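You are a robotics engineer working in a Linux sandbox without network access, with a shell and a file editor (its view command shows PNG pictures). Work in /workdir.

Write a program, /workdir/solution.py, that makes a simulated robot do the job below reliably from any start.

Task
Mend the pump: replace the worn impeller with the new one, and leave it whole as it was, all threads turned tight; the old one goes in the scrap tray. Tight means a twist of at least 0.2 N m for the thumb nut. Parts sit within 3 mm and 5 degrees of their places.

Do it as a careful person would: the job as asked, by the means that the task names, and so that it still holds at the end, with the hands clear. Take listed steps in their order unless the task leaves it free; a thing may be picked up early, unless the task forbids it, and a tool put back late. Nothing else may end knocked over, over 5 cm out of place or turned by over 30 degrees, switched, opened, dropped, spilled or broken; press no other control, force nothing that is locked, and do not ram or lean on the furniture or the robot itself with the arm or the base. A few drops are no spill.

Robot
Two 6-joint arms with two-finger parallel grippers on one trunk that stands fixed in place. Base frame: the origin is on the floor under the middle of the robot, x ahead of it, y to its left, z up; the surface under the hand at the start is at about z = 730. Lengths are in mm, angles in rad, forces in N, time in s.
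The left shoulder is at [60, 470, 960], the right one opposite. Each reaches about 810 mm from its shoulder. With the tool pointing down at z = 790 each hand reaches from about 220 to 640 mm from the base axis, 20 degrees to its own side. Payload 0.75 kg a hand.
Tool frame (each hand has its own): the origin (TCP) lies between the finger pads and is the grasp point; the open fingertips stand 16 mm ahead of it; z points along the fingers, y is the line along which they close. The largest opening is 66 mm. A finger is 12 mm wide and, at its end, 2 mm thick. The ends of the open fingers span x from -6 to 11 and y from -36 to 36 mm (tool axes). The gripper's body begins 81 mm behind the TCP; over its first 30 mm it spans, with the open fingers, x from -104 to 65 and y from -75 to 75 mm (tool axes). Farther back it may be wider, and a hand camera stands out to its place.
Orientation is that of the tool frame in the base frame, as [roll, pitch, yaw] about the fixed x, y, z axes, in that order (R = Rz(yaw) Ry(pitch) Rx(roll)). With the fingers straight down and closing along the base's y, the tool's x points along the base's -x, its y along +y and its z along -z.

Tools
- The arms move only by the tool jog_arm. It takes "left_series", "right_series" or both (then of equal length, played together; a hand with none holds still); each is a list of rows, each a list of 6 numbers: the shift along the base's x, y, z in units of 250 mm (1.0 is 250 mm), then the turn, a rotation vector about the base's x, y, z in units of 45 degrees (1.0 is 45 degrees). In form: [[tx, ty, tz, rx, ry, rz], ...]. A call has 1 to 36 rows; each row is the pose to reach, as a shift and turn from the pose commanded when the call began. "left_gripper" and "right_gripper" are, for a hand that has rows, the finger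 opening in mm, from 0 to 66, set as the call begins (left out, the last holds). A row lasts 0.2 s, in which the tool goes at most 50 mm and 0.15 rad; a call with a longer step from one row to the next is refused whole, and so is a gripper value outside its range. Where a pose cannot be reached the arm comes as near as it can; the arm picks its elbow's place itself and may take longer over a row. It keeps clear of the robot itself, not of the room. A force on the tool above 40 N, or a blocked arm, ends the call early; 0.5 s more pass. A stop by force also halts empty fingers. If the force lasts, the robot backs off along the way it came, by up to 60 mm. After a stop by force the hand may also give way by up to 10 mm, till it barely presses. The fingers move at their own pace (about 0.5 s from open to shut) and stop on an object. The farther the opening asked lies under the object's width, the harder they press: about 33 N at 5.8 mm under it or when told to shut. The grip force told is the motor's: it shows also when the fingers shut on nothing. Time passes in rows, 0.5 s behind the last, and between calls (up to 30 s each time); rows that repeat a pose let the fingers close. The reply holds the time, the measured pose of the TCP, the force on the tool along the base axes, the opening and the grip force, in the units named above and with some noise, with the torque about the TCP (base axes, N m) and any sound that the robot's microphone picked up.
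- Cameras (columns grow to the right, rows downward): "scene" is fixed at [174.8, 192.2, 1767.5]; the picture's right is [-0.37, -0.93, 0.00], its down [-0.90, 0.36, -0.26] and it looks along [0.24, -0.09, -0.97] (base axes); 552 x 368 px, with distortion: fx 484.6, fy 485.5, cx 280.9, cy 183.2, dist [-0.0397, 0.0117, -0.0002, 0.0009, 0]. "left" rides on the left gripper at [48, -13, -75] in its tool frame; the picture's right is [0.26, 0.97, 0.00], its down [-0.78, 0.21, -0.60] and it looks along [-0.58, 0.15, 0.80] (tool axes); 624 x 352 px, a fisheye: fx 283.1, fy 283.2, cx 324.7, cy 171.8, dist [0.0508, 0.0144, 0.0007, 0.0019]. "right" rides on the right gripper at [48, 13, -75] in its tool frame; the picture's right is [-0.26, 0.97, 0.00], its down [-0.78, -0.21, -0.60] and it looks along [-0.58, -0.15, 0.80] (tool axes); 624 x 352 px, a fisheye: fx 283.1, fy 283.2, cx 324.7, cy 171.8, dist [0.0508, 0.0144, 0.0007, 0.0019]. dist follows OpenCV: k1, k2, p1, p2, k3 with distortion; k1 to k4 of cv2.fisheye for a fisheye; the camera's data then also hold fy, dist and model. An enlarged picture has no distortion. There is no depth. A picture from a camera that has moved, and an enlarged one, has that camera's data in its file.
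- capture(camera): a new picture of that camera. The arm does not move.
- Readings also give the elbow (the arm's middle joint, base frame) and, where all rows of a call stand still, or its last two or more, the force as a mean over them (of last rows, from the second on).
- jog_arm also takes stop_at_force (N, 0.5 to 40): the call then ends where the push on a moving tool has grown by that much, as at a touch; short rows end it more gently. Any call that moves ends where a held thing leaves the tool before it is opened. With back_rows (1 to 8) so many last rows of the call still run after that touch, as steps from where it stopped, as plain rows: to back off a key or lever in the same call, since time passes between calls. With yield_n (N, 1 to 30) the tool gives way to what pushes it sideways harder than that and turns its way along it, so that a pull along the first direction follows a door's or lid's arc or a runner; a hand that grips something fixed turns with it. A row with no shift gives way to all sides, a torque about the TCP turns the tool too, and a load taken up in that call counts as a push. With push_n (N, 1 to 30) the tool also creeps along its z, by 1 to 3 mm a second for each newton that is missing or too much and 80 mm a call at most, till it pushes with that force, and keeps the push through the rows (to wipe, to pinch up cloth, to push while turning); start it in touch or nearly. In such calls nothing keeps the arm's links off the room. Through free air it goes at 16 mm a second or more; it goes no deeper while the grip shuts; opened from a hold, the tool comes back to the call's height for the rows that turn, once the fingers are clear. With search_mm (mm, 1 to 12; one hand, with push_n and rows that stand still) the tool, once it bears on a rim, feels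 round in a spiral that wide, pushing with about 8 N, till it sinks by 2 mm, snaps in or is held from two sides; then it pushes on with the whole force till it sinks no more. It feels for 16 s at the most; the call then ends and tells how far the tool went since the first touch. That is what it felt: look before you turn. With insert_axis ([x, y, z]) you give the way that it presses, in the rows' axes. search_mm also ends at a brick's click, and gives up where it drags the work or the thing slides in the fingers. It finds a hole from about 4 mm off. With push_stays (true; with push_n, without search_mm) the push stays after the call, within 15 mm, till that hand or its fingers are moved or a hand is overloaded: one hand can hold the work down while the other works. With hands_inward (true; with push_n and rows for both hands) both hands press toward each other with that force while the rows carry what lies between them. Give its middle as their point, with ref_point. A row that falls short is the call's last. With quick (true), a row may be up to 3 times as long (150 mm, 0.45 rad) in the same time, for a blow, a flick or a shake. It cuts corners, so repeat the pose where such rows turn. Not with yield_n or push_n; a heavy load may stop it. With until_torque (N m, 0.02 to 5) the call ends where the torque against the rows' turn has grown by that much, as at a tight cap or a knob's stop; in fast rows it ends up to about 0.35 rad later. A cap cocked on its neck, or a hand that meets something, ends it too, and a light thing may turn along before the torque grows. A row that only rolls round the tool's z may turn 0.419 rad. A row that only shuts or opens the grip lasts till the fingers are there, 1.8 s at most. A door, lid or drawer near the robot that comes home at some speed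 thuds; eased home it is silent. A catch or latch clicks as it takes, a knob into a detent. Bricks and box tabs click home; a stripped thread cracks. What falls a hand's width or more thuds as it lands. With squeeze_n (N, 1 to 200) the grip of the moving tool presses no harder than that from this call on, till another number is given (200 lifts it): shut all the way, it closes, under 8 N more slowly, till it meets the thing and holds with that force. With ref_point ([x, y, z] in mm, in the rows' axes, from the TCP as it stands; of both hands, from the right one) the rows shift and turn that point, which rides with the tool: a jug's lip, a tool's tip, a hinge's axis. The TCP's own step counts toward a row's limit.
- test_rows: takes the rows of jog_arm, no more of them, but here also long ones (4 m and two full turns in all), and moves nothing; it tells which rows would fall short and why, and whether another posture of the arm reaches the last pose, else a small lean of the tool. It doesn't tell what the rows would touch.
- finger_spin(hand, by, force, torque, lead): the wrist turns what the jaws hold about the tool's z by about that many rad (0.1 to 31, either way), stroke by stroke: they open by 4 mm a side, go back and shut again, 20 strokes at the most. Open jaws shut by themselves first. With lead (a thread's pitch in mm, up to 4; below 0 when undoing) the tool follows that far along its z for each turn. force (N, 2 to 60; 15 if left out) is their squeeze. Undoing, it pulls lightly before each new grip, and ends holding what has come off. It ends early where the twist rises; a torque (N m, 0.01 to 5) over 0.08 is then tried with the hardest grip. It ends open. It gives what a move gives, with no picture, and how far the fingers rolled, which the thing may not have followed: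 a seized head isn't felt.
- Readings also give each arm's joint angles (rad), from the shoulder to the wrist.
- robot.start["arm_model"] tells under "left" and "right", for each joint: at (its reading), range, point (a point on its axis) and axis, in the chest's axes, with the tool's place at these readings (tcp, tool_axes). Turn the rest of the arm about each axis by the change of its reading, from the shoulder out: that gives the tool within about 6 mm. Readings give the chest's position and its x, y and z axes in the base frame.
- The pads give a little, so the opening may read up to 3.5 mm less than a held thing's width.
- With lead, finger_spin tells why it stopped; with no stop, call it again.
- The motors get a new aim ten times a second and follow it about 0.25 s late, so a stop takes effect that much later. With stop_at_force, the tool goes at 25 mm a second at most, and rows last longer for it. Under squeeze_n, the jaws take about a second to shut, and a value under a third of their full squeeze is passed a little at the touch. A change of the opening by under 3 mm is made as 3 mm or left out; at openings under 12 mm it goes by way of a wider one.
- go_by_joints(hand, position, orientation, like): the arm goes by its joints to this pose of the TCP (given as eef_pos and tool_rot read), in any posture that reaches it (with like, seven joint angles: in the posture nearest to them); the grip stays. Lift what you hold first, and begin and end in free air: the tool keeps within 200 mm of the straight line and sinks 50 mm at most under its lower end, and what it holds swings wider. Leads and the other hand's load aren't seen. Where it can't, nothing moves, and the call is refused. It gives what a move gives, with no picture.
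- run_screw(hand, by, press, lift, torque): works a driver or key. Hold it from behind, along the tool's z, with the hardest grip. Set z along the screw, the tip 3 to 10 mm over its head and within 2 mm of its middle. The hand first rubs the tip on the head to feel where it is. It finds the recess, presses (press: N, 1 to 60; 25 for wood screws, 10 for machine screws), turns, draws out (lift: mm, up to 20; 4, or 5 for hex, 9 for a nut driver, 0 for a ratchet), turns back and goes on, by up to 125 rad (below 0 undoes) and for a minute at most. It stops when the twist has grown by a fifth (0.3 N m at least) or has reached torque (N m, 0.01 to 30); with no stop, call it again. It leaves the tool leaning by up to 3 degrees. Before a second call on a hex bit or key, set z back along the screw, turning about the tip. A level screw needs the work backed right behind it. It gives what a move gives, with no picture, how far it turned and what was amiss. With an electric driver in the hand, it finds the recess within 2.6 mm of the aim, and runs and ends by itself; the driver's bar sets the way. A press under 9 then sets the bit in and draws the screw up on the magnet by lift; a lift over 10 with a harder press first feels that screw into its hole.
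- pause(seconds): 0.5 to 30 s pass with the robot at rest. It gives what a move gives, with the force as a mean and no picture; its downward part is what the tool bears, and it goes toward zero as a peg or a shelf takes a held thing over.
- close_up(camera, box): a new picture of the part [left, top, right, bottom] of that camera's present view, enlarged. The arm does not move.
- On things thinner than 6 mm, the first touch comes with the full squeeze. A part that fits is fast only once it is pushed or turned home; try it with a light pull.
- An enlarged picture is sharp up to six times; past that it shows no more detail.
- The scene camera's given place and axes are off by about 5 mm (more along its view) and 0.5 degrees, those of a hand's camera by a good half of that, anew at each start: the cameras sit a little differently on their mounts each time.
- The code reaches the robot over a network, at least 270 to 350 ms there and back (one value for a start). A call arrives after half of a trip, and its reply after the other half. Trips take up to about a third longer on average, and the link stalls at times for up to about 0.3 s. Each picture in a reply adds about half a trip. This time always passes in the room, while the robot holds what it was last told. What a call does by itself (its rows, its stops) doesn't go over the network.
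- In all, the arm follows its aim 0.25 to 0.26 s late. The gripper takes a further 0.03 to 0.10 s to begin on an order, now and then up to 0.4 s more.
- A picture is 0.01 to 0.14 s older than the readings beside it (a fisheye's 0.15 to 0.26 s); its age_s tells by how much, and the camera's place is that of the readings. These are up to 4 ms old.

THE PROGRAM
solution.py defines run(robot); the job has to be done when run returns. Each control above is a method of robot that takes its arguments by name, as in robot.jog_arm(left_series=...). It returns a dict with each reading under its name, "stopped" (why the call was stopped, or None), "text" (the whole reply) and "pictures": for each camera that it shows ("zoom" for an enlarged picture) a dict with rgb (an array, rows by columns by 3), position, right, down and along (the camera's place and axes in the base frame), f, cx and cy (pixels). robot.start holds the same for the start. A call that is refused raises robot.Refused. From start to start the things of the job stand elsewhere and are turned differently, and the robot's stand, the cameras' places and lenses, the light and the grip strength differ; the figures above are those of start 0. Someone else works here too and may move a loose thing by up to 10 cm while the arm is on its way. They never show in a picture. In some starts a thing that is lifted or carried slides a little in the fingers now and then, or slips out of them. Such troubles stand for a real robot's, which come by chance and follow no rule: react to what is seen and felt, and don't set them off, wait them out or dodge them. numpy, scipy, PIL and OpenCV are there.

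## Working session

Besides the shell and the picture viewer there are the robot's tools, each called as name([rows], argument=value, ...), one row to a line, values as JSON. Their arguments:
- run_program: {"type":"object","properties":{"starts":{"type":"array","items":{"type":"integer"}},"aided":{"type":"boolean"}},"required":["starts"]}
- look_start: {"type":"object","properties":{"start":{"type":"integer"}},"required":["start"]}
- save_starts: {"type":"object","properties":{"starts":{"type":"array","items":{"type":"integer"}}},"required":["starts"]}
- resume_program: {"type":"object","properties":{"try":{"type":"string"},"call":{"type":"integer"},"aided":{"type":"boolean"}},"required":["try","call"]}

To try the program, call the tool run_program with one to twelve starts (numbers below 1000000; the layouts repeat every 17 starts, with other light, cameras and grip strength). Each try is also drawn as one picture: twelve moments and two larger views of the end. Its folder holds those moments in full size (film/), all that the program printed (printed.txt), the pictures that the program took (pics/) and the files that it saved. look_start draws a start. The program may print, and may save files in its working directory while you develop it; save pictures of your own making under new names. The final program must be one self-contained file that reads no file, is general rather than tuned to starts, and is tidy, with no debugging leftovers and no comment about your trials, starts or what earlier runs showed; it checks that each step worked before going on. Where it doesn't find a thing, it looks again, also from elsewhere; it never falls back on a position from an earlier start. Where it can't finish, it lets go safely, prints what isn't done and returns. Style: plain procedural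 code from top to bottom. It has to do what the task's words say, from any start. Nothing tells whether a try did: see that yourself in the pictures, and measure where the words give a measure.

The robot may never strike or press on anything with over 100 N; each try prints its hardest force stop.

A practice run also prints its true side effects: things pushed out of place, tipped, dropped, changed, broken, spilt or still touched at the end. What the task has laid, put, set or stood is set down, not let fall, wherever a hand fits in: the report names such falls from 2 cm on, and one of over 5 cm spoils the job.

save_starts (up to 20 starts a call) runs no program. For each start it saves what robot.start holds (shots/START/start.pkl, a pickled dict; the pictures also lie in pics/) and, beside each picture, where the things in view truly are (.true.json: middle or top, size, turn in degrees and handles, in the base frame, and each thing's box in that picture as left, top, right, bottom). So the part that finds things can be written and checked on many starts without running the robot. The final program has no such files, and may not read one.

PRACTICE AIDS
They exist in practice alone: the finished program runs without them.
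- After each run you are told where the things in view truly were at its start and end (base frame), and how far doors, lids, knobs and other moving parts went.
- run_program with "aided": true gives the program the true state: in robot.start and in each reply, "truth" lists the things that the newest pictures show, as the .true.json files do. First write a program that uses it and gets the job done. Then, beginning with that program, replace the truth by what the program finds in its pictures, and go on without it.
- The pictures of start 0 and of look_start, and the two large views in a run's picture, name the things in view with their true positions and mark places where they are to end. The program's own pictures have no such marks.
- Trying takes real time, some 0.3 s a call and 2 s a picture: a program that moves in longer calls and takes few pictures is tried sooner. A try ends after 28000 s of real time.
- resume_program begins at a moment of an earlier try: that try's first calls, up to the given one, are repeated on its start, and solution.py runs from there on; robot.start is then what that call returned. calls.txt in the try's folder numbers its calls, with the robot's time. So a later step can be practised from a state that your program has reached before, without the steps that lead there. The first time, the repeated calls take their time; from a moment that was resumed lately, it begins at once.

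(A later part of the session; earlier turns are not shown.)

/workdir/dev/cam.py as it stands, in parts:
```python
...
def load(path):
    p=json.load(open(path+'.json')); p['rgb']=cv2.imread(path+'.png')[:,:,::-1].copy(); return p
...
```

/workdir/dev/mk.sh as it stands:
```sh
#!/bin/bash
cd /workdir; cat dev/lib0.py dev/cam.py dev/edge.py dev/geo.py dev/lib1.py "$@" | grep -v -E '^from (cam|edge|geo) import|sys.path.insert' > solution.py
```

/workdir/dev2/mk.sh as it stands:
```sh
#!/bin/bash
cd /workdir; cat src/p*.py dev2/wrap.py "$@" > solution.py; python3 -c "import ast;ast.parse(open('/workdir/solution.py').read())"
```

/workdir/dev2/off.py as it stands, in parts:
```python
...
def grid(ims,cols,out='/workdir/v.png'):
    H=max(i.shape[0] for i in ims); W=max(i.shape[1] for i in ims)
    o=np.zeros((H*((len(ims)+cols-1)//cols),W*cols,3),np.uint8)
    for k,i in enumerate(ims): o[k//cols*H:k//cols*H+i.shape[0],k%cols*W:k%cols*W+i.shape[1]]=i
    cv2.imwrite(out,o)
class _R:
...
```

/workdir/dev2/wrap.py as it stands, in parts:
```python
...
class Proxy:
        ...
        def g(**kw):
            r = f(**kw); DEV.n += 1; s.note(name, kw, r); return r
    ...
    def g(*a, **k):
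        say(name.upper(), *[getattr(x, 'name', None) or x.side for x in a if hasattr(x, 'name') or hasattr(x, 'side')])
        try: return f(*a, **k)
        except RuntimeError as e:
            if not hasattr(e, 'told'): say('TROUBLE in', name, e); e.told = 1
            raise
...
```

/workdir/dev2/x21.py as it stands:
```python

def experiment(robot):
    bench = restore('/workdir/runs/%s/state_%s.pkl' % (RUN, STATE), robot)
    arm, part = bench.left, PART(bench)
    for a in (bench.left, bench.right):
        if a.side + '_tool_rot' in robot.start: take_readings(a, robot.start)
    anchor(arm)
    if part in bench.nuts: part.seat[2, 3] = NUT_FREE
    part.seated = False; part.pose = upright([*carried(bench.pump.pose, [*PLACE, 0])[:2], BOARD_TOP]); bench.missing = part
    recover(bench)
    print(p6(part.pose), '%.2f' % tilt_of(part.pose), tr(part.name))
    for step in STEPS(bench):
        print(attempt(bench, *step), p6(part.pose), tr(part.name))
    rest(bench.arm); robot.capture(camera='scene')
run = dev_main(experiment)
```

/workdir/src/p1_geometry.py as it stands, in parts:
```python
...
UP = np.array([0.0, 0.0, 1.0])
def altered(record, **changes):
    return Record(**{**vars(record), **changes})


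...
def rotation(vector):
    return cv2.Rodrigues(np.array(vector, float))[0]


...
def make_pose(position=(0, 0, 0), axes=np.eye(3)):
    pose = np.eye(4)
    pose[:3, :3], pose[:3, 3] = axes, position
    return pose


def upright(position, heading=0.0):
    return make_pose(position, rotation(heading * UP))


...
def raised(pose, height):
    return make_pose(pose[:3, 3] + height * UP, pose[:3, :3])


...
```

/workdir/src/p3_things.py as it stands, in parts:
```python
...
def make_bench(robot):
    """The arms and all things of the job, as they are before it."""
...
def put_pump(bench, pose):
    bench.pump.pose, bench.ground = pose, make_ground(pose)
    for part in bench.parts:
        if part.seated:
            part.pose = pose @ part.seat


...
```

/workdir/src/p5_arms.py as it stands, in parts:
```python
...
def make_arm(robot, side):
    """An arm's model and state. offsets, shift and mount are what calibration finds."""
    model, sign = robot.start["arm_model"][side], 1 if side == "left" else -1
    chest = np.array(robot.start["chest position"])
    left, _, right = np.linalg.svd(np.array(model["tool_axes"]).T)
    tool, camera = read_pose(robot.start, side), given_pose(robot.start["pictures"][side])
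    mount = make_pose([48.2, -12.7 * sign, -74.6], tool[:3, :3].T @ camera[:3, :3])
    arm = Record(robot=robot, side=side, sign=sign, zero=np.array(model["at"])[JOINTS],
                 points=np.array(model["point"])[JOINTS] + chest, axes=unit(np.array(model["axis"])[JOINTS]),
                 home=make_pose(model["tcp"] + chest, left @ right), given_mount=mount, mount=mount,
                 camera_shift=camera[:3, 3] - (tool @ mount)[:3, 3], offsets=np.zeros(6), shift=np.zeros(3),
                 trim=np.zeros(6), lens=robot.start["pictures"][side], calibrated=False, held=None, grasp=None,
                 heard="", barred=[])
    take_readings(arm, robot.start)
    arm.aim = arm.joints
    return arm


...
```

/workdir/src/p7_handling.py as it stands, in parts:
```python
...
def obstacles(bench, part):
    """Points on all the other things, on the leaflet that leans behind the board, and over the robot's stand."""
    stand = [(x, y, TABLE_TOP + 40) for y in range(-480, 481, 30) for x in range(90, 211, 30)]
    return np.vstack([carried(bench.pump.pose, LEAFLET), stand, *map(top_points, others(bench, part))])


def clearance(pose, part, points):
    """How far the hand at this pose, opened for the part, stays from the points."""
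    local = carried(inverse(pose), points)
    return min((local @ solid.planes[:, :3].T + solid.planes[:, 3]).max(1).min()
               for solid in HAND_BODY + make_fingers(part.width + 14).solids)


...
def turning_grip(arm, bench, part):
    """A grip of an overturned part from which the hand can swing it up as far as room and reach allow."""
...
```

```bash
cd /workdir && cat > /tmp/c.py <<'EOF'

RUN, STATE, PLACE = '059_start177', '04', (20, 120)
PART = lambda b: b.cover
STEPS = lambda b: [(take_off, b.cover, (50, 305)), (install, b.cover)]
EOF
dev2/mk.sh /tmp/c.py dev2/x21.py
```

```text
(no output)
```

resume_program(try="059_start177", call=232, aided=true)

```text
start 177: the program ran to its end; ended at 686 s after 60 calls; force stops 0; side effects: none; picture: runs/061_start177/film.png
truly, at the start (base frame, mm): new impeller middle [442.0, -59.0, 753.0], turned -92.0 degrees; pump cover middle [479.0, 80.0, 852.0], turned -90.0 degrees; inlet strainer middle [479.0, 80.0, 863.0], turned -90.0 degrees; thumb nut middle [479.0, 146.0, 858.0], turned -90.0 degrees; thumb nut middle [479.0, 14.0, 858.0], turned -90.0 degrees; scrap tray top [389.0, -190.0, 746.0], turned -90.0 degrees; scrap tray middle [389.0, -190.0, 754.0], turned -90.0 degrees; coolant pump middle [486.0, 80.0, 802.0], turned -90.0 degrees; pump board middle [459.0, 80.0, 742.0], turned -90.0 degrees
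truly, at the end (base frame, mm): new impeller middle [442.0, -59.0, 753.0], turned -92.0 degrees; pump cover middle [479.0, 80.0, 852.0], turned -90.0 degrees; inlet strainer middle [398.0, 386.0, 759.0], turned -89.0 degrees; hub cap middle [479.0, 80.0, 849.0], turned -90.0 degrees; thumb nut middle [479.0, 261.0, 750.0], turned -177.0 degrees; thumb nut middle [411.0, 260.0, 750.0], turned -168.0 degrees; worn impeller middle [479.0, 80.0, 831.0], turned -90.0 degrees; scrap tray top [389.0, -190.0, 746.0], turned -90.0 degrees
(480.2 146.1 833.1 | h 23.4 tilt 0.3 27.8) 0.51 [(479.0, 152.0, 846.0, -64.0, 30)]
True (529.2 384.8 741.0 | h 0.4 tilt 0.0 0.0) [(527.0, 384.0, 754.0, -89.0, 0)]
True (479.4 80.5 840.1 | h 0.4 tilt 0.0 0.0) [(479.0, 80.0, 852.0, -90.0, 0)]
```

```bash
cd /workdir && grep -l Traceback runs/0[4-6]*/printed.txt runs/0[4-6]*/dev.txt 2>/dev/null; cat src/p*.py > /tmp/final.py; python3 -m pyflakes /tmp/final.py 2>&1 | head; awk 'length>120' /tmp/final.py; python3 - <<'EOF'
import ast,re
s=open('/tmp/final.py').read(); t=ast.parse(s)
names=[n.name for n in t.body if isinstance(n,ast.FunctionDef)]
for n in t.body:
    if isinstance(n,ast.Assign):
        for x in ast.walk(n.targets[0]):
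            if isinstance(x,ast.Name): names.append(x.id)
print([n for n in names if len(re.findall(r'\b%s\b'%n,s))<2])
EOF
grep -h "Trouble" runs/04[2-8]*/printed.txt runs/050*/printed.txt | sed -E 's/(left|right) //' | sort | uniq -c | sort -rn | head -40
```

```text
python3.13: No module named pyflakes
[]
     52 Trouble: the thumb nut slipped out of the fingers.
     26 Trouble: the arm fell short: out of reach.
     22 Trouble: the cover slipped out of the fingers.
     20 Trouble: the strainer slipped out of the fingers.
     20 Trouble: the hub cap slipped out of the fingers.
     14 Trouble: the worn impeller slipped out of the fingers.
     12 Trouble: the cover is not where it was.
     11 Trouble: the thumb nut is not where it was.
     10 Trouble: the worn impeller is not where it was.
      9 Trouble: the hub cap is not where it was.
      8 Trouble: something is in the way of the hand.
      7 Trouble: the new impeller slipped out of the fingers.
      4 Trouble: the thumb nut is not on its seat.
      4 Trouble: the pump is not to be found.
      3 Trouble: the worn impeller could not be approached.
      3 Trouble: the fingers missed the hub cap.
      3 Trouble: the cover is not to be found.
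      1 Trouble: the worn impeller is not to be found.
      1 Trouble: the thumb nut did not go on.
      1 Trouble: the thumb nut could not be approached.
      1 Trouble: the new impeller is not where it was.
      1 Trouble: the new impeller did not go on.
      1 Trouble: the fingers missed the thumb nut.
      1 Trouble: the fingers missed the cover.
      1 Trouble: the cover did not go on.
```

```bash
cd /workdir && cat src/p*.py > solution.py && cp solution.py final_062.py && python3 -c "import ast;ast.parse(open('solution.py').read())" && grep -n -i -E "truth|open\(|pickle|DEV" solution.py
```

```text
(no output)
```

run_program(starts=[3001,3002,3003,3004,3005,3006,3007,3008,3009,3010,3011,3012])

```text
start 3001: the program ran to its end; ended at 1301 s after 573 calls; force stops 0; side effects: none; picture: runs/062_start3001/film.png
truly, at the start (base frame, mm): new impeller middle [478.0, -239.0, 753.0], turned -119.0 degrees; pump cover middle [379.0, 80.0, 852.0], turned -90.0 degrees; inlet strainer middle [379.0, 80.0, 863.0], turned -90.0 degrees; thumb nut middle [379.0, 146.0, 858.0], turned -90.0 degrees; thumb nut middle [379.0, 14.0, 858.0], turned -90.0 degrees; scrap tray top [457.0, -76.0, 746.0], turned -179.0 degrees; coolant pump middle [386.0, 80.0, 802.0], turned -90.0 degrees; pump board middle [359.0, 80.0, 742.0], turned -90.0 degrees; scrap tray middle [457.0, -76.0, 754.0], turned -179.0 degrees; leaflet middle [670.0, 64.0, 863.0], turned -99.0 degrees
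truly, at the end (base frame, mm): pump cover middle [378.0, 82.0, 852.0], turned -90.0 degrees; inlet strainer middle [378.0, 82.0, 863.0], turned -90.0 degrees; thumb nut middle [379.0, 147.0, 858.0], turned 126.0 degrees; worn impeller middle [459.0, -76.0, 757.0], turned 168.0 degrees
Trouble: the scrap tray is not where it was.
The pump is mended.

start 3002: the program ran to its end; ended at 1400 s after 658 calls; force stops 0; side effects: none; picture: runs/062_start3002/film.png
truly, at the start (base frame, mm): new impeller middle [553.0, -243.0, 753.0], turned 10.0 degrees; pump cover middle [479.0, 80.0, 852.0], turned -90.0 degrees; inlet strainer middle [479.0, 80.0, 863.0], turned -90.0 degrees; thumb nut middle [479.0, 146.0, 858.0], turned -90.0 degrees; thumb nut middle [479.0, 14.0, 858.0], turned -90.0 degrees; scrap tray top [389.0, -190.0, 746.0], turned -90.0 degrees; scrap tray middle [389.0, -190.0, 754.0], turned -90.0 degrees; coolant pump middle [486.0, 80.0, 802.0], turned -90.0 degrees; pump board middle [459.0, 80.0, 742.0], turned -90.0 degrees
truly, at the end (base frame, mm): pump cover middle [478.0, 80.0, 852.0], turned -90.0 degrees; inlet strainer middle [479.0, 79.0, 863.0], turned -90.0 degrees; thumb nut middle [478.0, 145.0, 858.0], turned 120.0 degrees; thumb nut middle [478.0, 13.0, 858.0], turned 151.0 degrees; worn impeller middle [391.0, -189.0, 757.0], turned -164.0 degrees; scrap tray top [390.0, -189.0, 746.0], turned -90.0 degrees
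The pump is mended.

start 3003: the program ran to its end; ended at 1208 s after 550 calls; force stops 0; side effects: none; picture: runs/062_start3003/film.png
truly, at the start (base frame, mm): new impeller middle [476.0, -158.0, 753.0], turned -29.0 degrees; pump cover middle [429.0, 130.0, 852.0], turned -90.0 degrees; inlet strainer middle [429.0, 130.0, 863.0], turned -90.0 degrees; thumb nut middle [429.0, 196.0, 858.0], turned -90.0 degrees; thumb nut middle [429.0, 64.0, 858.0], turned -90.0 degrees; scrap tray top [339.0, -140.0, 746.0], turned -90.0 degrees; scrap tray middle [339.0, -140.0, 754.0], turned -90.0 degrees; coolant pump middle [436.0, 130.0, 802.0], turned -90.0 degrees; pump board middle [409.0, 130.0, 742.0], turned -90.0 degrees
truly, at the end (base frame, mm): pump cover middle [430.0, 130.0, 852.0], turned -91.0 degrees; inlet strainer middle [430.0, 130.0, 863.0], turned -91.0 degrees; thumb nut middle [430.0, 196.0, 858.0], turned 87.0 degrees; thumb nut middle [429.0, 64.0, 858.0], turned -14.0 degrees; worn impeller middle [340.0, -140.0, 757.0], turned -156.0 degrees; scrap tray top [339.0, -140.0, 746.0], turned -90.0 degrees
The pump is mended.

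start 3004: the program ran to its end; ended at 1239 s after 568 calls; force stops 0; side effects: none; picture: runs/062_start3004/film.png
truly, at the start (base frame, mm): new impeller middle [415.0, 36.0, 753.0], turned 177.0 degrees; pump cover middle [429.0, 180.0, 852.0], turned -90.0 degrees; inlet strainer middle [429.0, 180.0, 863.0], turned -90.0 degrees; thumb nut middle [429.0, 246.0, 858.0], turned -90.0 degrees; thumb nut middle [429.0, 114.0, 858.0], turned -90.0 degrees; scrap tray top [430.0, -117.0, 746.0], turned 40.0 degrees; scrap tray middle [430.0, -117.0, 754.0], turned 40.0 degrees; coolant pump middle [436.0, 180.0, 802.0], turned -90.0 degrees; pump board middle [409.0, 180.0, 742.0], turned -90.0 degrees
truly, at the end (base frame, mm): pump cover middle [430.0, 178.0, 852.0], turned -90.0 degrees; inlet strainer middle [430.0, 178.0, 863.0], turned -90.0 degrees; thumb nut middle [429.0, 245.0, 858.0], turned 137.0 degrees; thumb nut middle [429.0, 113.0, 858.0], turned 133.0 degrees; worn impeller middle [430.0, -117.0, 757.0], turned -134.0 degrees; scrap tray top [430.0, -117.0, 746.0], turned 40.0 degrees
Trouble: the new impeller is not where it was.
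The pump is mended.

start 3005: the program ran to its end; ended at 1160 s after 534 calls; force stops 0; side effects: none; picture: runs/062_start3005/film.png
truly, at the start (base frame, mm): new impeller middle [485.0, -155.0, 753.0], turned -34.0 degrees; pump cover middle [429.0, 130.0, 852.0], turned -90.0 degrees; inlet strainer middle [429.0, 130.0, 863.0], turned -90.0 degrees; thumb nut middle [429.0, 196.0, 858.0], turned -90.0 degrees; thumb nut middle [429.0, 64.0, 858.0], turned -90.0 degrees; scrap tray top [339.0, -140.0, 746.0], turned -90.0 degrees; coolant pump middle [436.0, 130.0, 802.0], turned -90.0 degrees; pump board middle [409.0, 130.0, 742.0], turned -90.0 degrees; scrap tray middle [339.0, -140.0, 754.0], turned -90.0 degrees
truly, at the end (base frame, mm): pump cover middle [430.0, 130.0, 852.0], turned -90.0 degrees; inlet strainer middle [430.0, 130.0, 863.0], turned -90.0 degrees; thumb nut middle [430.0, 196.0, 858.0], turned 138.0 degrees; thumb nut middle [430.0, 64.0, 858.0], turned 89.0 degrees; worn impeller middle [340.0, -139.0, 757.0], turned -154.0 degrees; scrap tray top [339.0, -140.0, 746.0], turned -90.0 degrees
The pump is mended.

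start 3006: the program ran to its end; ended at 1238 s after 550 calls; force stops 0; side effects: none; picture: runs/062_start3006/film.png
truly, at the start (base frame, mm): new impeller middle [371.0, -63.0, 753.0], turned -10.0 degrees; pump cover middle [379.0, 80.0, 852.0], turned -90.0 degrees; inlet strainer middle [379.0, 80.0, 863.0], turned -90.0 degrees; thumb nut middle [379.0, 146.0, 858.0], turned -90.0 degrees; thumb nut middle [379.0, 14.0, 858.0], turned -90.0 degrees; scrap tray top [384.0, -207.0, 746.0], turned -71.0 degrees; coolant pump middle [386.0, 80.0, 802.0], turned -90.0 degrees; pump board middle [359.0, 80.0, 742.0], turned -90.0 degrees; scrap tray middle [384.0, -207.0, 754.0], turned -71.0 degrees; leaflet middle [682.0, 72.0, 863.0], turned -96.0 degrees
truly, at the end (base frame, mm): pump cover middle [381.0, 78.0, 852.0], turned -90.0 degrees; inlet strainer middle [381.0, 78.0, 863.0], turned -90.0 degrees; thumb nut middle [380.0, 145.0, 858.0], turned 137.0 degrees; thumb nut middle [380.0, 13.0, 858.0], turned 81.0 degrees; worn impeller middle [386.0, -208.0, 757.0], turned -172.0 degrees; scrap tray top [384.0, -207.0, 746.0], turned -71.0 degrees
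The pump is mended.

start 3007: the program ran to its end; ended at 1180 s after 557 calls; force stops 0; side effects: none; picture: runs/062_start3007/film.png
truly, at the start (base frame, mm): new impeller middle [477.0, -29.0, 753.0], turned -11.0 degrees; pump cover middle [429.0, 130.0, 852.0], turned -90.0 degrees; inlet strainer middle [429.0, 130.0, 863.0], turned -90.0 degrees; thumb nut middle [429.0, 196.0, 858.0], turned -90.0 degrees; thumb nut middle [429.0, 64.0, 858.0], turned -90.0 degrees; scrap tray top [339.0, -140.0, 746.0], turned -90.0 degrees; coolant pump middle [436.0, 130.0, 802.0], turned -90.0 degrees; scrap tray middle [339.0, -140.0, 754.0], turned -90.0 degrees; pump board middle [409.0, 130.0, 742.0], turned -90.0 degrees; leaflet middle [722.0, 130.0, 863.0], turned -79.0 degrees
truly, at the end (base frame, mm): pump cover middle [430.0, 130.0, 852.0], turned -90.0 degrees; inlet strainer middle [431.0, 130.0, 863.0], turned -90.0 degrees; thumb nut middle [430.0, 197.0, 858.0], turned 80.0 degrees; thumb nut middle [430.0, 65.0, 858.0], turned -2.0 degrees; worn impeller middle [338.0, -139.0, 757.0], turned -155.0 degrees; scrap tray top [339.0, -139.0, 746.0], turned -90.0 degrees
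The pump is mended.

start 3008: the program ran to its end; ended at 1218 s after 536 calls; force stops 0; side effects: none; picture: runs/062_start3008/film.png
truly, at the start (base frame, mm): new impeller middle [523.0, -236.0, 753.0], turned 24.0 degrees; pump cover middle [429.0, 80.0, 852.0], turned -90.0 degrees; inlet strainer middle [429.0, 80.0, 863.0], turned -90.0 degrees; thumb nut middle [429.0, 146.0, 858.0], turned -90.0 degrees; thumb nut middle [429.0, 14.0, 858.0], turned -90.0 degrees; scrap tray top [339.0, -190.0, 746.0], turned -90.0 degrees; coolant pump middle [436.0, 80.0, 802.0], turned -90.0 degrees; scrap tray middle [339.0, -190.0, 754.0], turned -90.0 degrees; pump board middle [409.0, 80.0, 742.0], turned -90.0 degrees; leaflet middle [715.0, 96.0, 863.0], turned -99.0 degrees
truly, at the end (base frame, mm): pump cover middle [431.0, 79.0, 852.0], turned -90.0 degrees; inlet strainer middle [431.0, 78.0, 863.0], turned -90.0 degrees; thumb nut middle [430.0, 145.0, 858.0], turned 130.0 degrees; thumb nut middle [430.0, 13.0, 858.0], turned 149.0 degrees; worn impeller middle [340.0, -190.0, 757.0], turned -102.0 degrees; scrap tray top [339.0, -190.0, 746.0], turned -90.0 degrees
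The pump is mended.

start 3009: the program ran to its end; ended at 1118 s after 519 calls; force stops 0; side effects: none; picture: runs/062_start3009/film.png
truly, at the start (base frame, mm): new impeller middle [466.0, 67.0, 753.0], turned -152.0 degrees; pump cover middle [429.0, 230.0, 852.0], turned -90.0 degrees; inlet strainer middle [429.0, 230.0, 863.0], turned -90.0 degrees; thumb nut middle [429.0, 296.0, 858.0], turned -90.0 degrees; thumb nut middle [429.0, 164.0, 858.0], turned -90.0 degrees; scrap tray top [339.0, -40.0, 746.0], turned -90.0 degrees; scrap tray middle [339.0, -40.0, 754.0], turned -90.0 degrees; coolant pump middle [436.0, 230.0, 802.0], turned -90.0 degrees; pump board middle [409.0, 230.0, 742.0], turned -90.0 degrees
truly, at the end (base frame, mm): pump cover middle [431.0, 229.0, 852.0], turned -90.0 degrees; inlet strainer middle [431.0, 229.0, 863.0], turned -90.0 degrees; thumb nut middle [431.0, 295.0, 858.0], turned 140.0 degrees; thumb nut middle [430.0, 163.0, 858.0], turned 141.0 degrees; worn impeller middle [340.0, -39.0, 757.0], turned -126.0 degrees; scrap tray top [339.0, -40.0, 746.0], turned -90.0 degrees; coolant pump middle [438.0, 229.0, 802.0], turned -90.0 degrees
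The pump is mended.

start 3010: the program ran to its end; ended at 288 s after 119 calls; force stops 7, the hardest at 56 N; side effects: none; picture: runs/062_start3010/film.png
truly, at the start (base frame, mm): new impeller middle [470.0, -142.0, 753.0], turned 120.0 degrees; pump cover middle [429.0, 130.0, 852.0], turned -90.0 degrees; inlet strainer middle [429.0, 130.0, 863.0], turned -90.0 degrees; thumb nut middle [429.0, 196.0, 858.0], turned -90.0 degrees; thumb nut middle [429.0, 64.0, 858.0], turned -90.0 degrees; scrap tray top [339.0, -140.0, 746.0], turned -90.0 degrees; scrap tray middle [339.0, -140.0, 754.0], turned -90.0 degrees; coolant pump middle [436.0, 130.0, 802.0], turned -90.0 degrees; pump board middle [409.0, 130.0, 742.0], turned -90.0 degrees
truly, at the end (base frame, mm): new impeller middle [470.0, -142.0, 753.0], turned 120.0 degrees; pump cover middle [430.0, 129.0, 852.0], turned -90.0 degrees; inlet strainer middle [430.0, 129.0, 863.0], turned -90.0 degrees; thumb nut middle [430.0, 195.0, 858.0], turned -90.0 degrees; thumb nut middle [358.0, 172.0, 754.0], turned -168.0 degrees; scrap tray top [339.0, -140.0, 746.0], turned -90.0 degrees
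Trouble: the right thumb nut slipped out of the fingers.
Trouble: the left arm fell short: stopped in row 4 (left hand): the force on the tool passed its limit at 52 N (the readings are from after the stop); the commanded pose is now the measured one.
Trouble: the left arm fell short: stopped in row 4 (left hand): the force on the tool passed its limit at 50 N (the readings are from after the stop); the commanded pose is now the measured one.
Trouble: the left arm fell short: stopped in row 4 (left hand): the force on the tool passed its limit at 56 N (the readings are from after the stop); the commanded pose is now the measured one.
Trouble: the left arm fell short: stopped in row 4 (left hand): the force on the tool passed its limit at 54 N (the readings are from after the stop); the commanded pose is now the measured one.
Trouble: the left arm fell short: stopped in row 4 (left hand): the force on the tool passed its limit at 56 N (the readings are from after the stop); the commanded pose is now the measured one.
Trouble: the left arm fell short: stopped in row 4 (left hand): the force on the tool passed its limit at 53 N (the readings are from after the stop); the commanded pose is now the measured one.
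Trouble: the left arm fell short: stopped in row 4 (left hand): the force on the tool passed its limit at 52 N (the readings are from after the stop); the commanded pose is now the measured one.
Not done: take off the right thumb nut; take off the left thumb nut; take off the strainer; take off the cover; pull off the hub cap; lay the worn impeller in the scrap tray; fit the new impeller; press on the hub cap; fit the cover; fit the strainer; tighten the right thumb nut; tighten the left thumb nut.

start 3011: the program ran to its end; ended at 1446 s after 684 calls; force stops 0; side effects: none; picture: runs/062_start3011/film.png
truly, at the start (base frame, mm): new impeller middle [617.0, -195.0, 753.0], turned 136.0 degrees; pump cover middle [529.0, 130.0, 852.0], turned -90.0 degrees; inlet strainer middle [529.0, 130.0, 863.0], turned -90.0 degrees; thumb nut middle [529.0, 196.0, 858.0], turned -90.0 degrees; thumb nut middle [529.0, 64.0, 858.0], turned -90.0 degrees; scrap tray top [439.0, -140.0, 746.0], turned -90.0 degrees; coolant pump middle [536.0, 130.0, 802.0], turned -90.0 degrees; pump board middle [509.0, 130.0, 742.0], turned -90.0 degrees; scrap tray middle [439.0, -140.0, 754.0], turned -90.0 degrees
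truly, at the end (base frame, mm): pump cover middle [529.0, 131.0, 852.0], turned -90.0 degrees; inlet strainer middle [528.0, 131.0, 863.0], turned -90.0 degrees; thumb nut middle [528.0, 197.0, 858.0], turned 83.0 degrees; thumb nut middle [528.0, 65.0, 858.0], turned 72.0 degrees; worn impeller middle [440.0, -138.0, 757.0], turned -118.0 degrees; scrap tray top [439.0, -140.0, 746.0], turned -90.0 degrees
The pump is mended.

start 3012: the program ran to its end; ended at 1270 s after 568 calls; force stops 0; side effects: none; picture: runs/062_start3012/film.png
truly, at the start (base frame, mm): new impeller middle [624.0, -146.0, 752.0], turned -8.0 degrees; pump cover middle [479.0, 130.0, 852.0], turned -90.0 degrees; inlet strainer middle [479.0, 130.0, 863.0], turned -90.0 degrees; thumb nut middle [479.0, 196.0, 858.0], turned -90.0 degrees; thumb nut middle [479.0, 64.0, 858.0], turned -90.0 degrees; scrap tray top [480.0, -37.0, 746.0], turned 93.0 degrees; coolant pump middle [486.0, 130.0, 802.0], turned -90.0 degrees; pump board middle [459.0, 130.0, 742.0], turned -90.0 degrees; scrap tray middle [480.0, -37.0, 754.0], turned 93.0 degrees
truly, at the end (base frame, mm): pump cover middle [480.0, 130.0, 852.0], turned -90.0 degrees; inlet strainer middle [481.0, 129.0, 863.0], turned -90.0 degrees; thumb nut middle [480.0, 196.0, 858.0], turned 150.0 degrees; thumb nut middle [480.0, 64.0, 858.0], turned 168.0 degrees; worn impeller middle [481.0, -38.0, 757.0], turned -145.0 degrees; scrap tray top [480.0, -37.0, 746.0], turned 93.0 degrees
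The pump is mended.
```

```bash
cd /workdir && ls runs/062_start3010 runs/062_start3010/pics runs/062_start3010/film; sed -n 50,119p runs/062_start3010/calls.txt | tr '\n' ';'
```

```text
runs/062_start3010:
calls.txt
film
film.png
pics
printed.txt
solution.py

runs/062_start3010/film:
00_0s.png
01_12s.png
02_23s.png
03_47s.png
04_70s.png
05_96s.png
06_120s.png
07_143s.png
08_169s.png
09_215s.png
10_258s.png
11_288s.png

runs/062_start3010/pics:
000_left.json
000_left.png
000_right.json
000_right.png
000_scene.json
000_scene.png
007_scene.json
007_scene.png
008_zoom.json
008_zoom.png
009_scene.json
009_scene.png
010_zoom.json
010_zoom.png
011_scene.json
011_scene.png
012_zoom.json
012_zoom.png
015_left.json
015_left.png
018_left.json
018_left.png
021_left.json
021_left.png
024_left.json
024_left.png
028_left.json
028_left.png
072_left.json
072_left.png
089_left.json
089_left.png
090_zoom.json
090_zoom.png
091_zoom.json
091_zoom.png
095_zoom.json
095_zoom.png
103_zoom.json
103_zoom.png
112_zoom.json
112_zoom.png
120_zoom.json
120_zoom.png
128_zoom.json
128_zoom.png
136_zoom.json
136_zoom.png
144_zoom.json
144_zoom.png
50 139.6 s jog_arm;51 141.4 s jog_arm;52 143.2 s jog_arm;53 143.5 s capture;54 146.2 s jog_arm;55 148.2 s jog_arm;56 149.6 s jog_arm;57 151.1 s jog_arm;58 152.5 s jog_arm;59 154.0 s jog_arm;60 155.6 s jog_arm;61 158.1 s jog_arm;62 160.2 s jog_arm;63 164.2 s jog_arm;64 165.2 s go_by_joints;65 166.9 s jog_arm;66 169.4 s jog_arm;67 169.7 s capture;68 170.2 s close_up;69 173.1 s close_up;70 183.0 s jog_arm;71 185.8 s jog_arm;72 186.2 s close_up;73 188.6 s jog_arm;74 189.7 s go_by_joints;75 191.1 s jog_arm;76 193.4 s jog_arm;77 195.8 s jog_arm;78 200.4 s jog_arm;79 200.7 s close_up;80 202.8 s jog_arm;81 203.8 s go_by_joints;82 205.5 s jog_arm;83 207.7 s jog_arm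;84 210.2 s jog_arm;85 214.7 s jog_arm;86 215.0 s close_up;87 217.1 s jog_arm;88 218.2 s go_by_joints;89 219.8 s jog_arm;90 222.1 s jog_arm;91 224.5 s jog_arm;92 228.9 s jog_arm;93 229.2 s close_up;94 231.2 s jog_arm;95 232.7 s go_by_joints;96 234.4 s jog_arm;97 236.6 s jog_arm;98 239.1 s jog_arm;99 243.6 s jog_arm;100 244.0 s close_up;101 245.9 s jog_arm;102 247.0 s go_by_joints;103 248.6 s jog_arm;104 250.9 s jog_arm;105 253.4 s jog_arm;106 258.0 s jog_arm;107 258.3 s close_up;108 260.3 s jog_arm;109 261.3 s go_by_joints;110 262.9 s jog_arm;111 265.4 s jog_arm;112 267.9 s jog_arm;113 272.5 s jog_arm;114 272.9 s close_up;115 274.8 s jog_arm;116 275.8 s go_by_joints;117 278.5 s jog_arm;118 285.5 s jog_arm;119 287.8 s jog_arm;
```

View /workdir/runs/062_start3010/film.png

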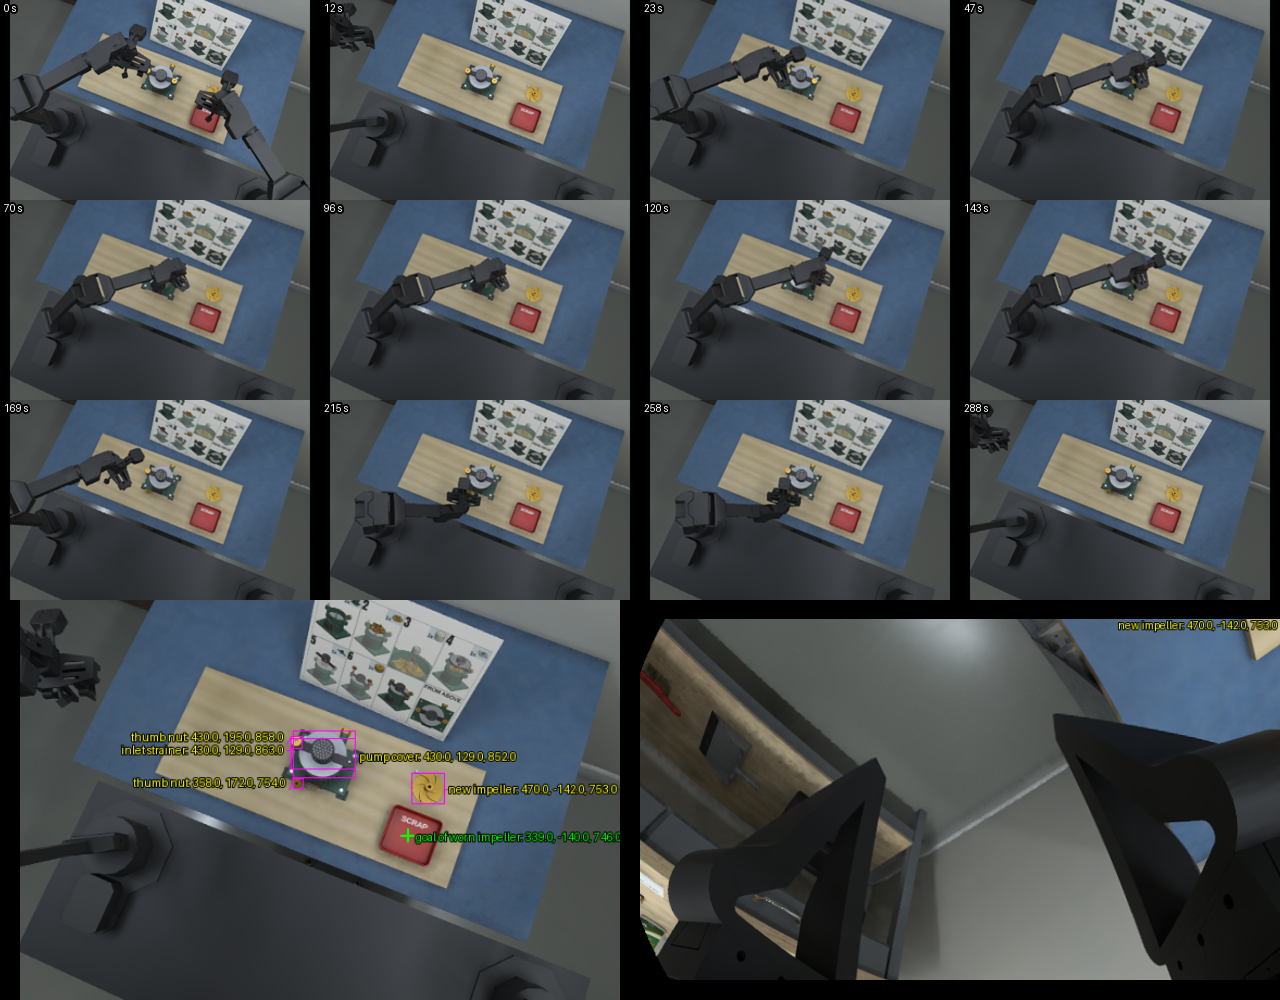

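```bash
cd /workdir && python3 - <<'EOF'
exec(open('/workdir/dev2/off.py').read())
ims=[]
for n in ('089_left','091_zoom','095_zoom','103_zoom','144_zoom'):
    im=cv2.imread('runs/062_start3010/pics/%s.png'%n); s=min(624/im.shape[1],420/im.shape[0]); ims.append(cv2.resize(im,None,fx=s,fy=s))
    j=json.load(open('runs/062_start3010/pics/%s.json'%n)); print(n,{k:j[k] for k in ('position','along')})
grid(ims,3)
EOF
```

```text
089_left {'position': [287.2, 281.8, 1036.8], 'along': [0.5861, -0.2135, -0.7816]}
091_zoom {'position': [287.3, 281.7, 1037.1], 'along': [0.5865, -0.2139, -0.7812]}
095_zoom {'position': [263.1, 136.1, 841.4], 'along': [0.9068, 0.315, -0.2801]}
103_zoom {'position': [263.5, 133.2, 840.0], 'along': [0.9102, 0.3104, -0.2742]}
144_zoom {'position': [264.4, 132.3, 840.0], 'along': [0.9106, 0.3115, -0.2714]}
```

View /workdir/v.png

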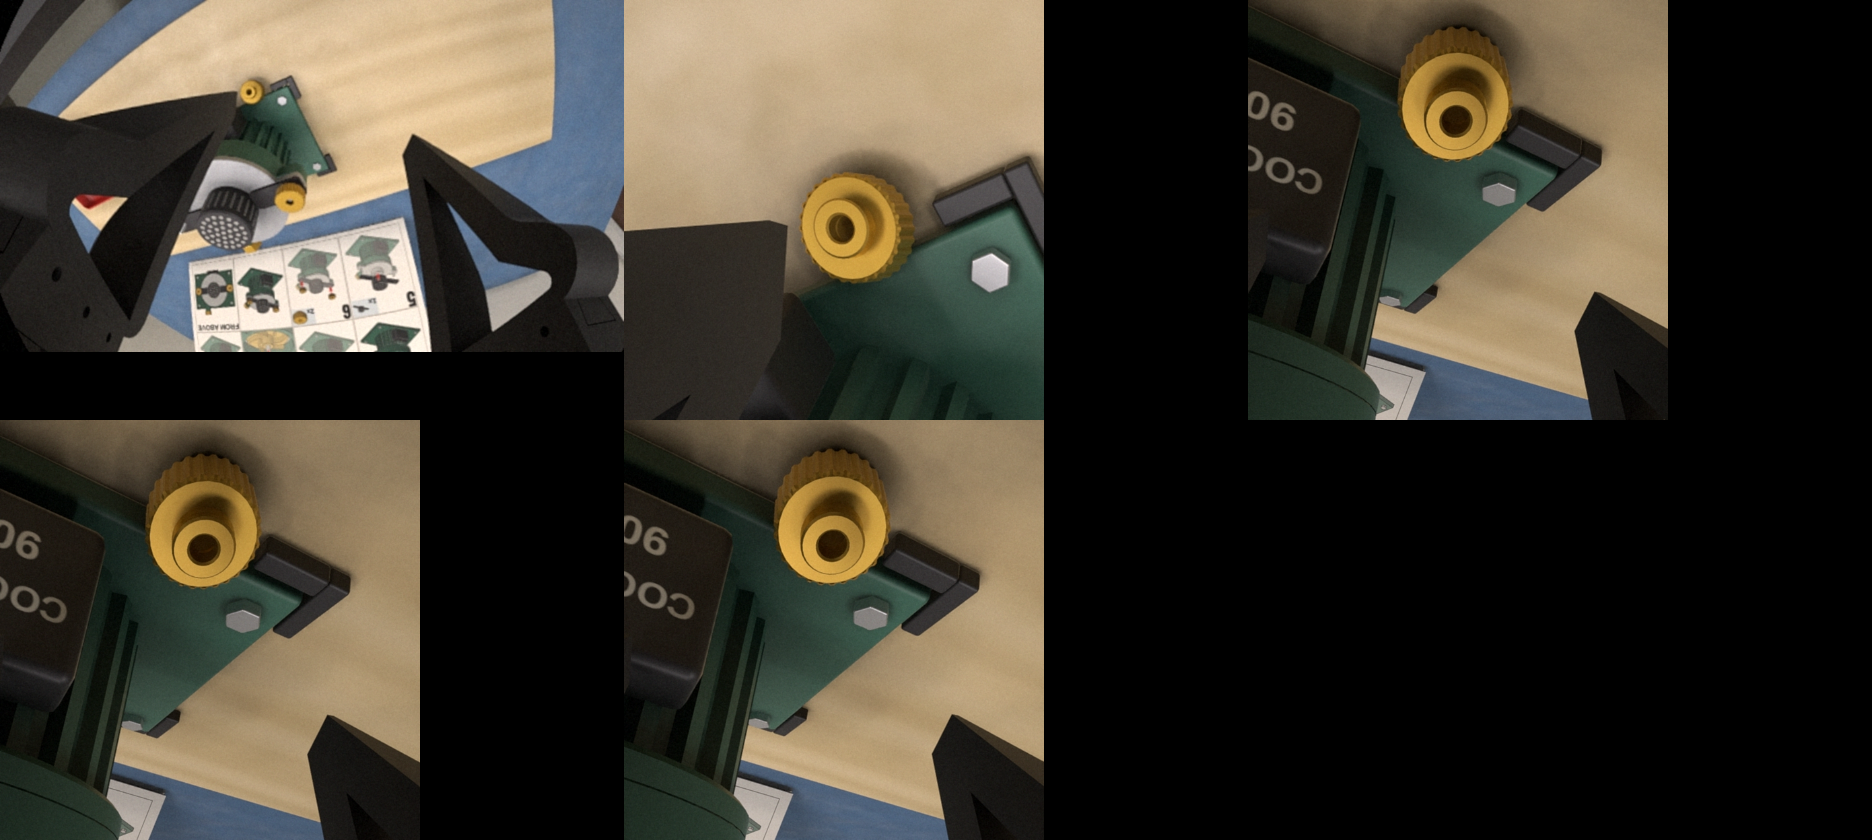

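```bash
cd /workdir && cat > dev2/t_crowd.py <<'EOF'
exec(open('/workdir/dev2/off.py').read())
import time
b=make_bench(_R); arm=b.left
put_pump(b,upright([429,130,742],0)); b.tray.pose=upright([339,-140,742],np.pi/2); b.new.pose=upright([470,-142,742])
nut=b.nuts[0]; nut.seated=False
nut.pose=make_pose([358,172,754],rotation([0,-0.42,0])@rotation([np.pi,0,0]))@make_pose(-8*UP)
t0=time.time(); g=turning_grip(arm,b,nut); print(time.time()-t0)
pts=obstacles(b,nut); print(len(pts))
print('tcp',g[:3,3],'z',g[:3,2],'cam at hover',(raised(g,42)@arm.mount)[:3,3],(raised(g,42)@arm.mount)[:3,2])
for h in (0,8,16,24,32,42,52,70,90,110): print(h,'%.1f'%clearance(raised(g,h),nut,pts),'%.1f'%clearance(raised(g,h),altered(nut,width=52),pts),' axis %.1f'%clearance(g@make_pose(-h*UP),nut,pts))
print(_R.start['arm_model']['left']['range'])
EOF
python3 dev2/t_crowd.py
```

```text
0.03952527046203613
1610
tcp [351.41 170.57 764.69] z [ 0.6   0.13 -0.79] cam at hover [272.2  140.36 836.07] [ 0.89  0.35 -0.28]
0 0.2 -1.3  axis 0.2
8 -1.5 -3.3  axis 3.7
16 -1.7 -4.4  axis 6.7
24 -3.0 -4.7  axis 9.8
32 -4.8 -7.1  axis 12.8
42 -3.3 -4.5  axis 16.6
52 -2.6 -2.7  axis 20.8
70 6.3 4.2  axis 28.7
90 5.6 0.8  axis 41.4
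110 16.6 13.5  axis 59.6
[[-3.05433, 3.05433], [-1.81514, 1.22173], [0.0, 0.0], [0.03491, 3.10669], [-3.05433, 3.05433], [-1.8326, 2.19911], [-3.05433, 3.05433]]
```

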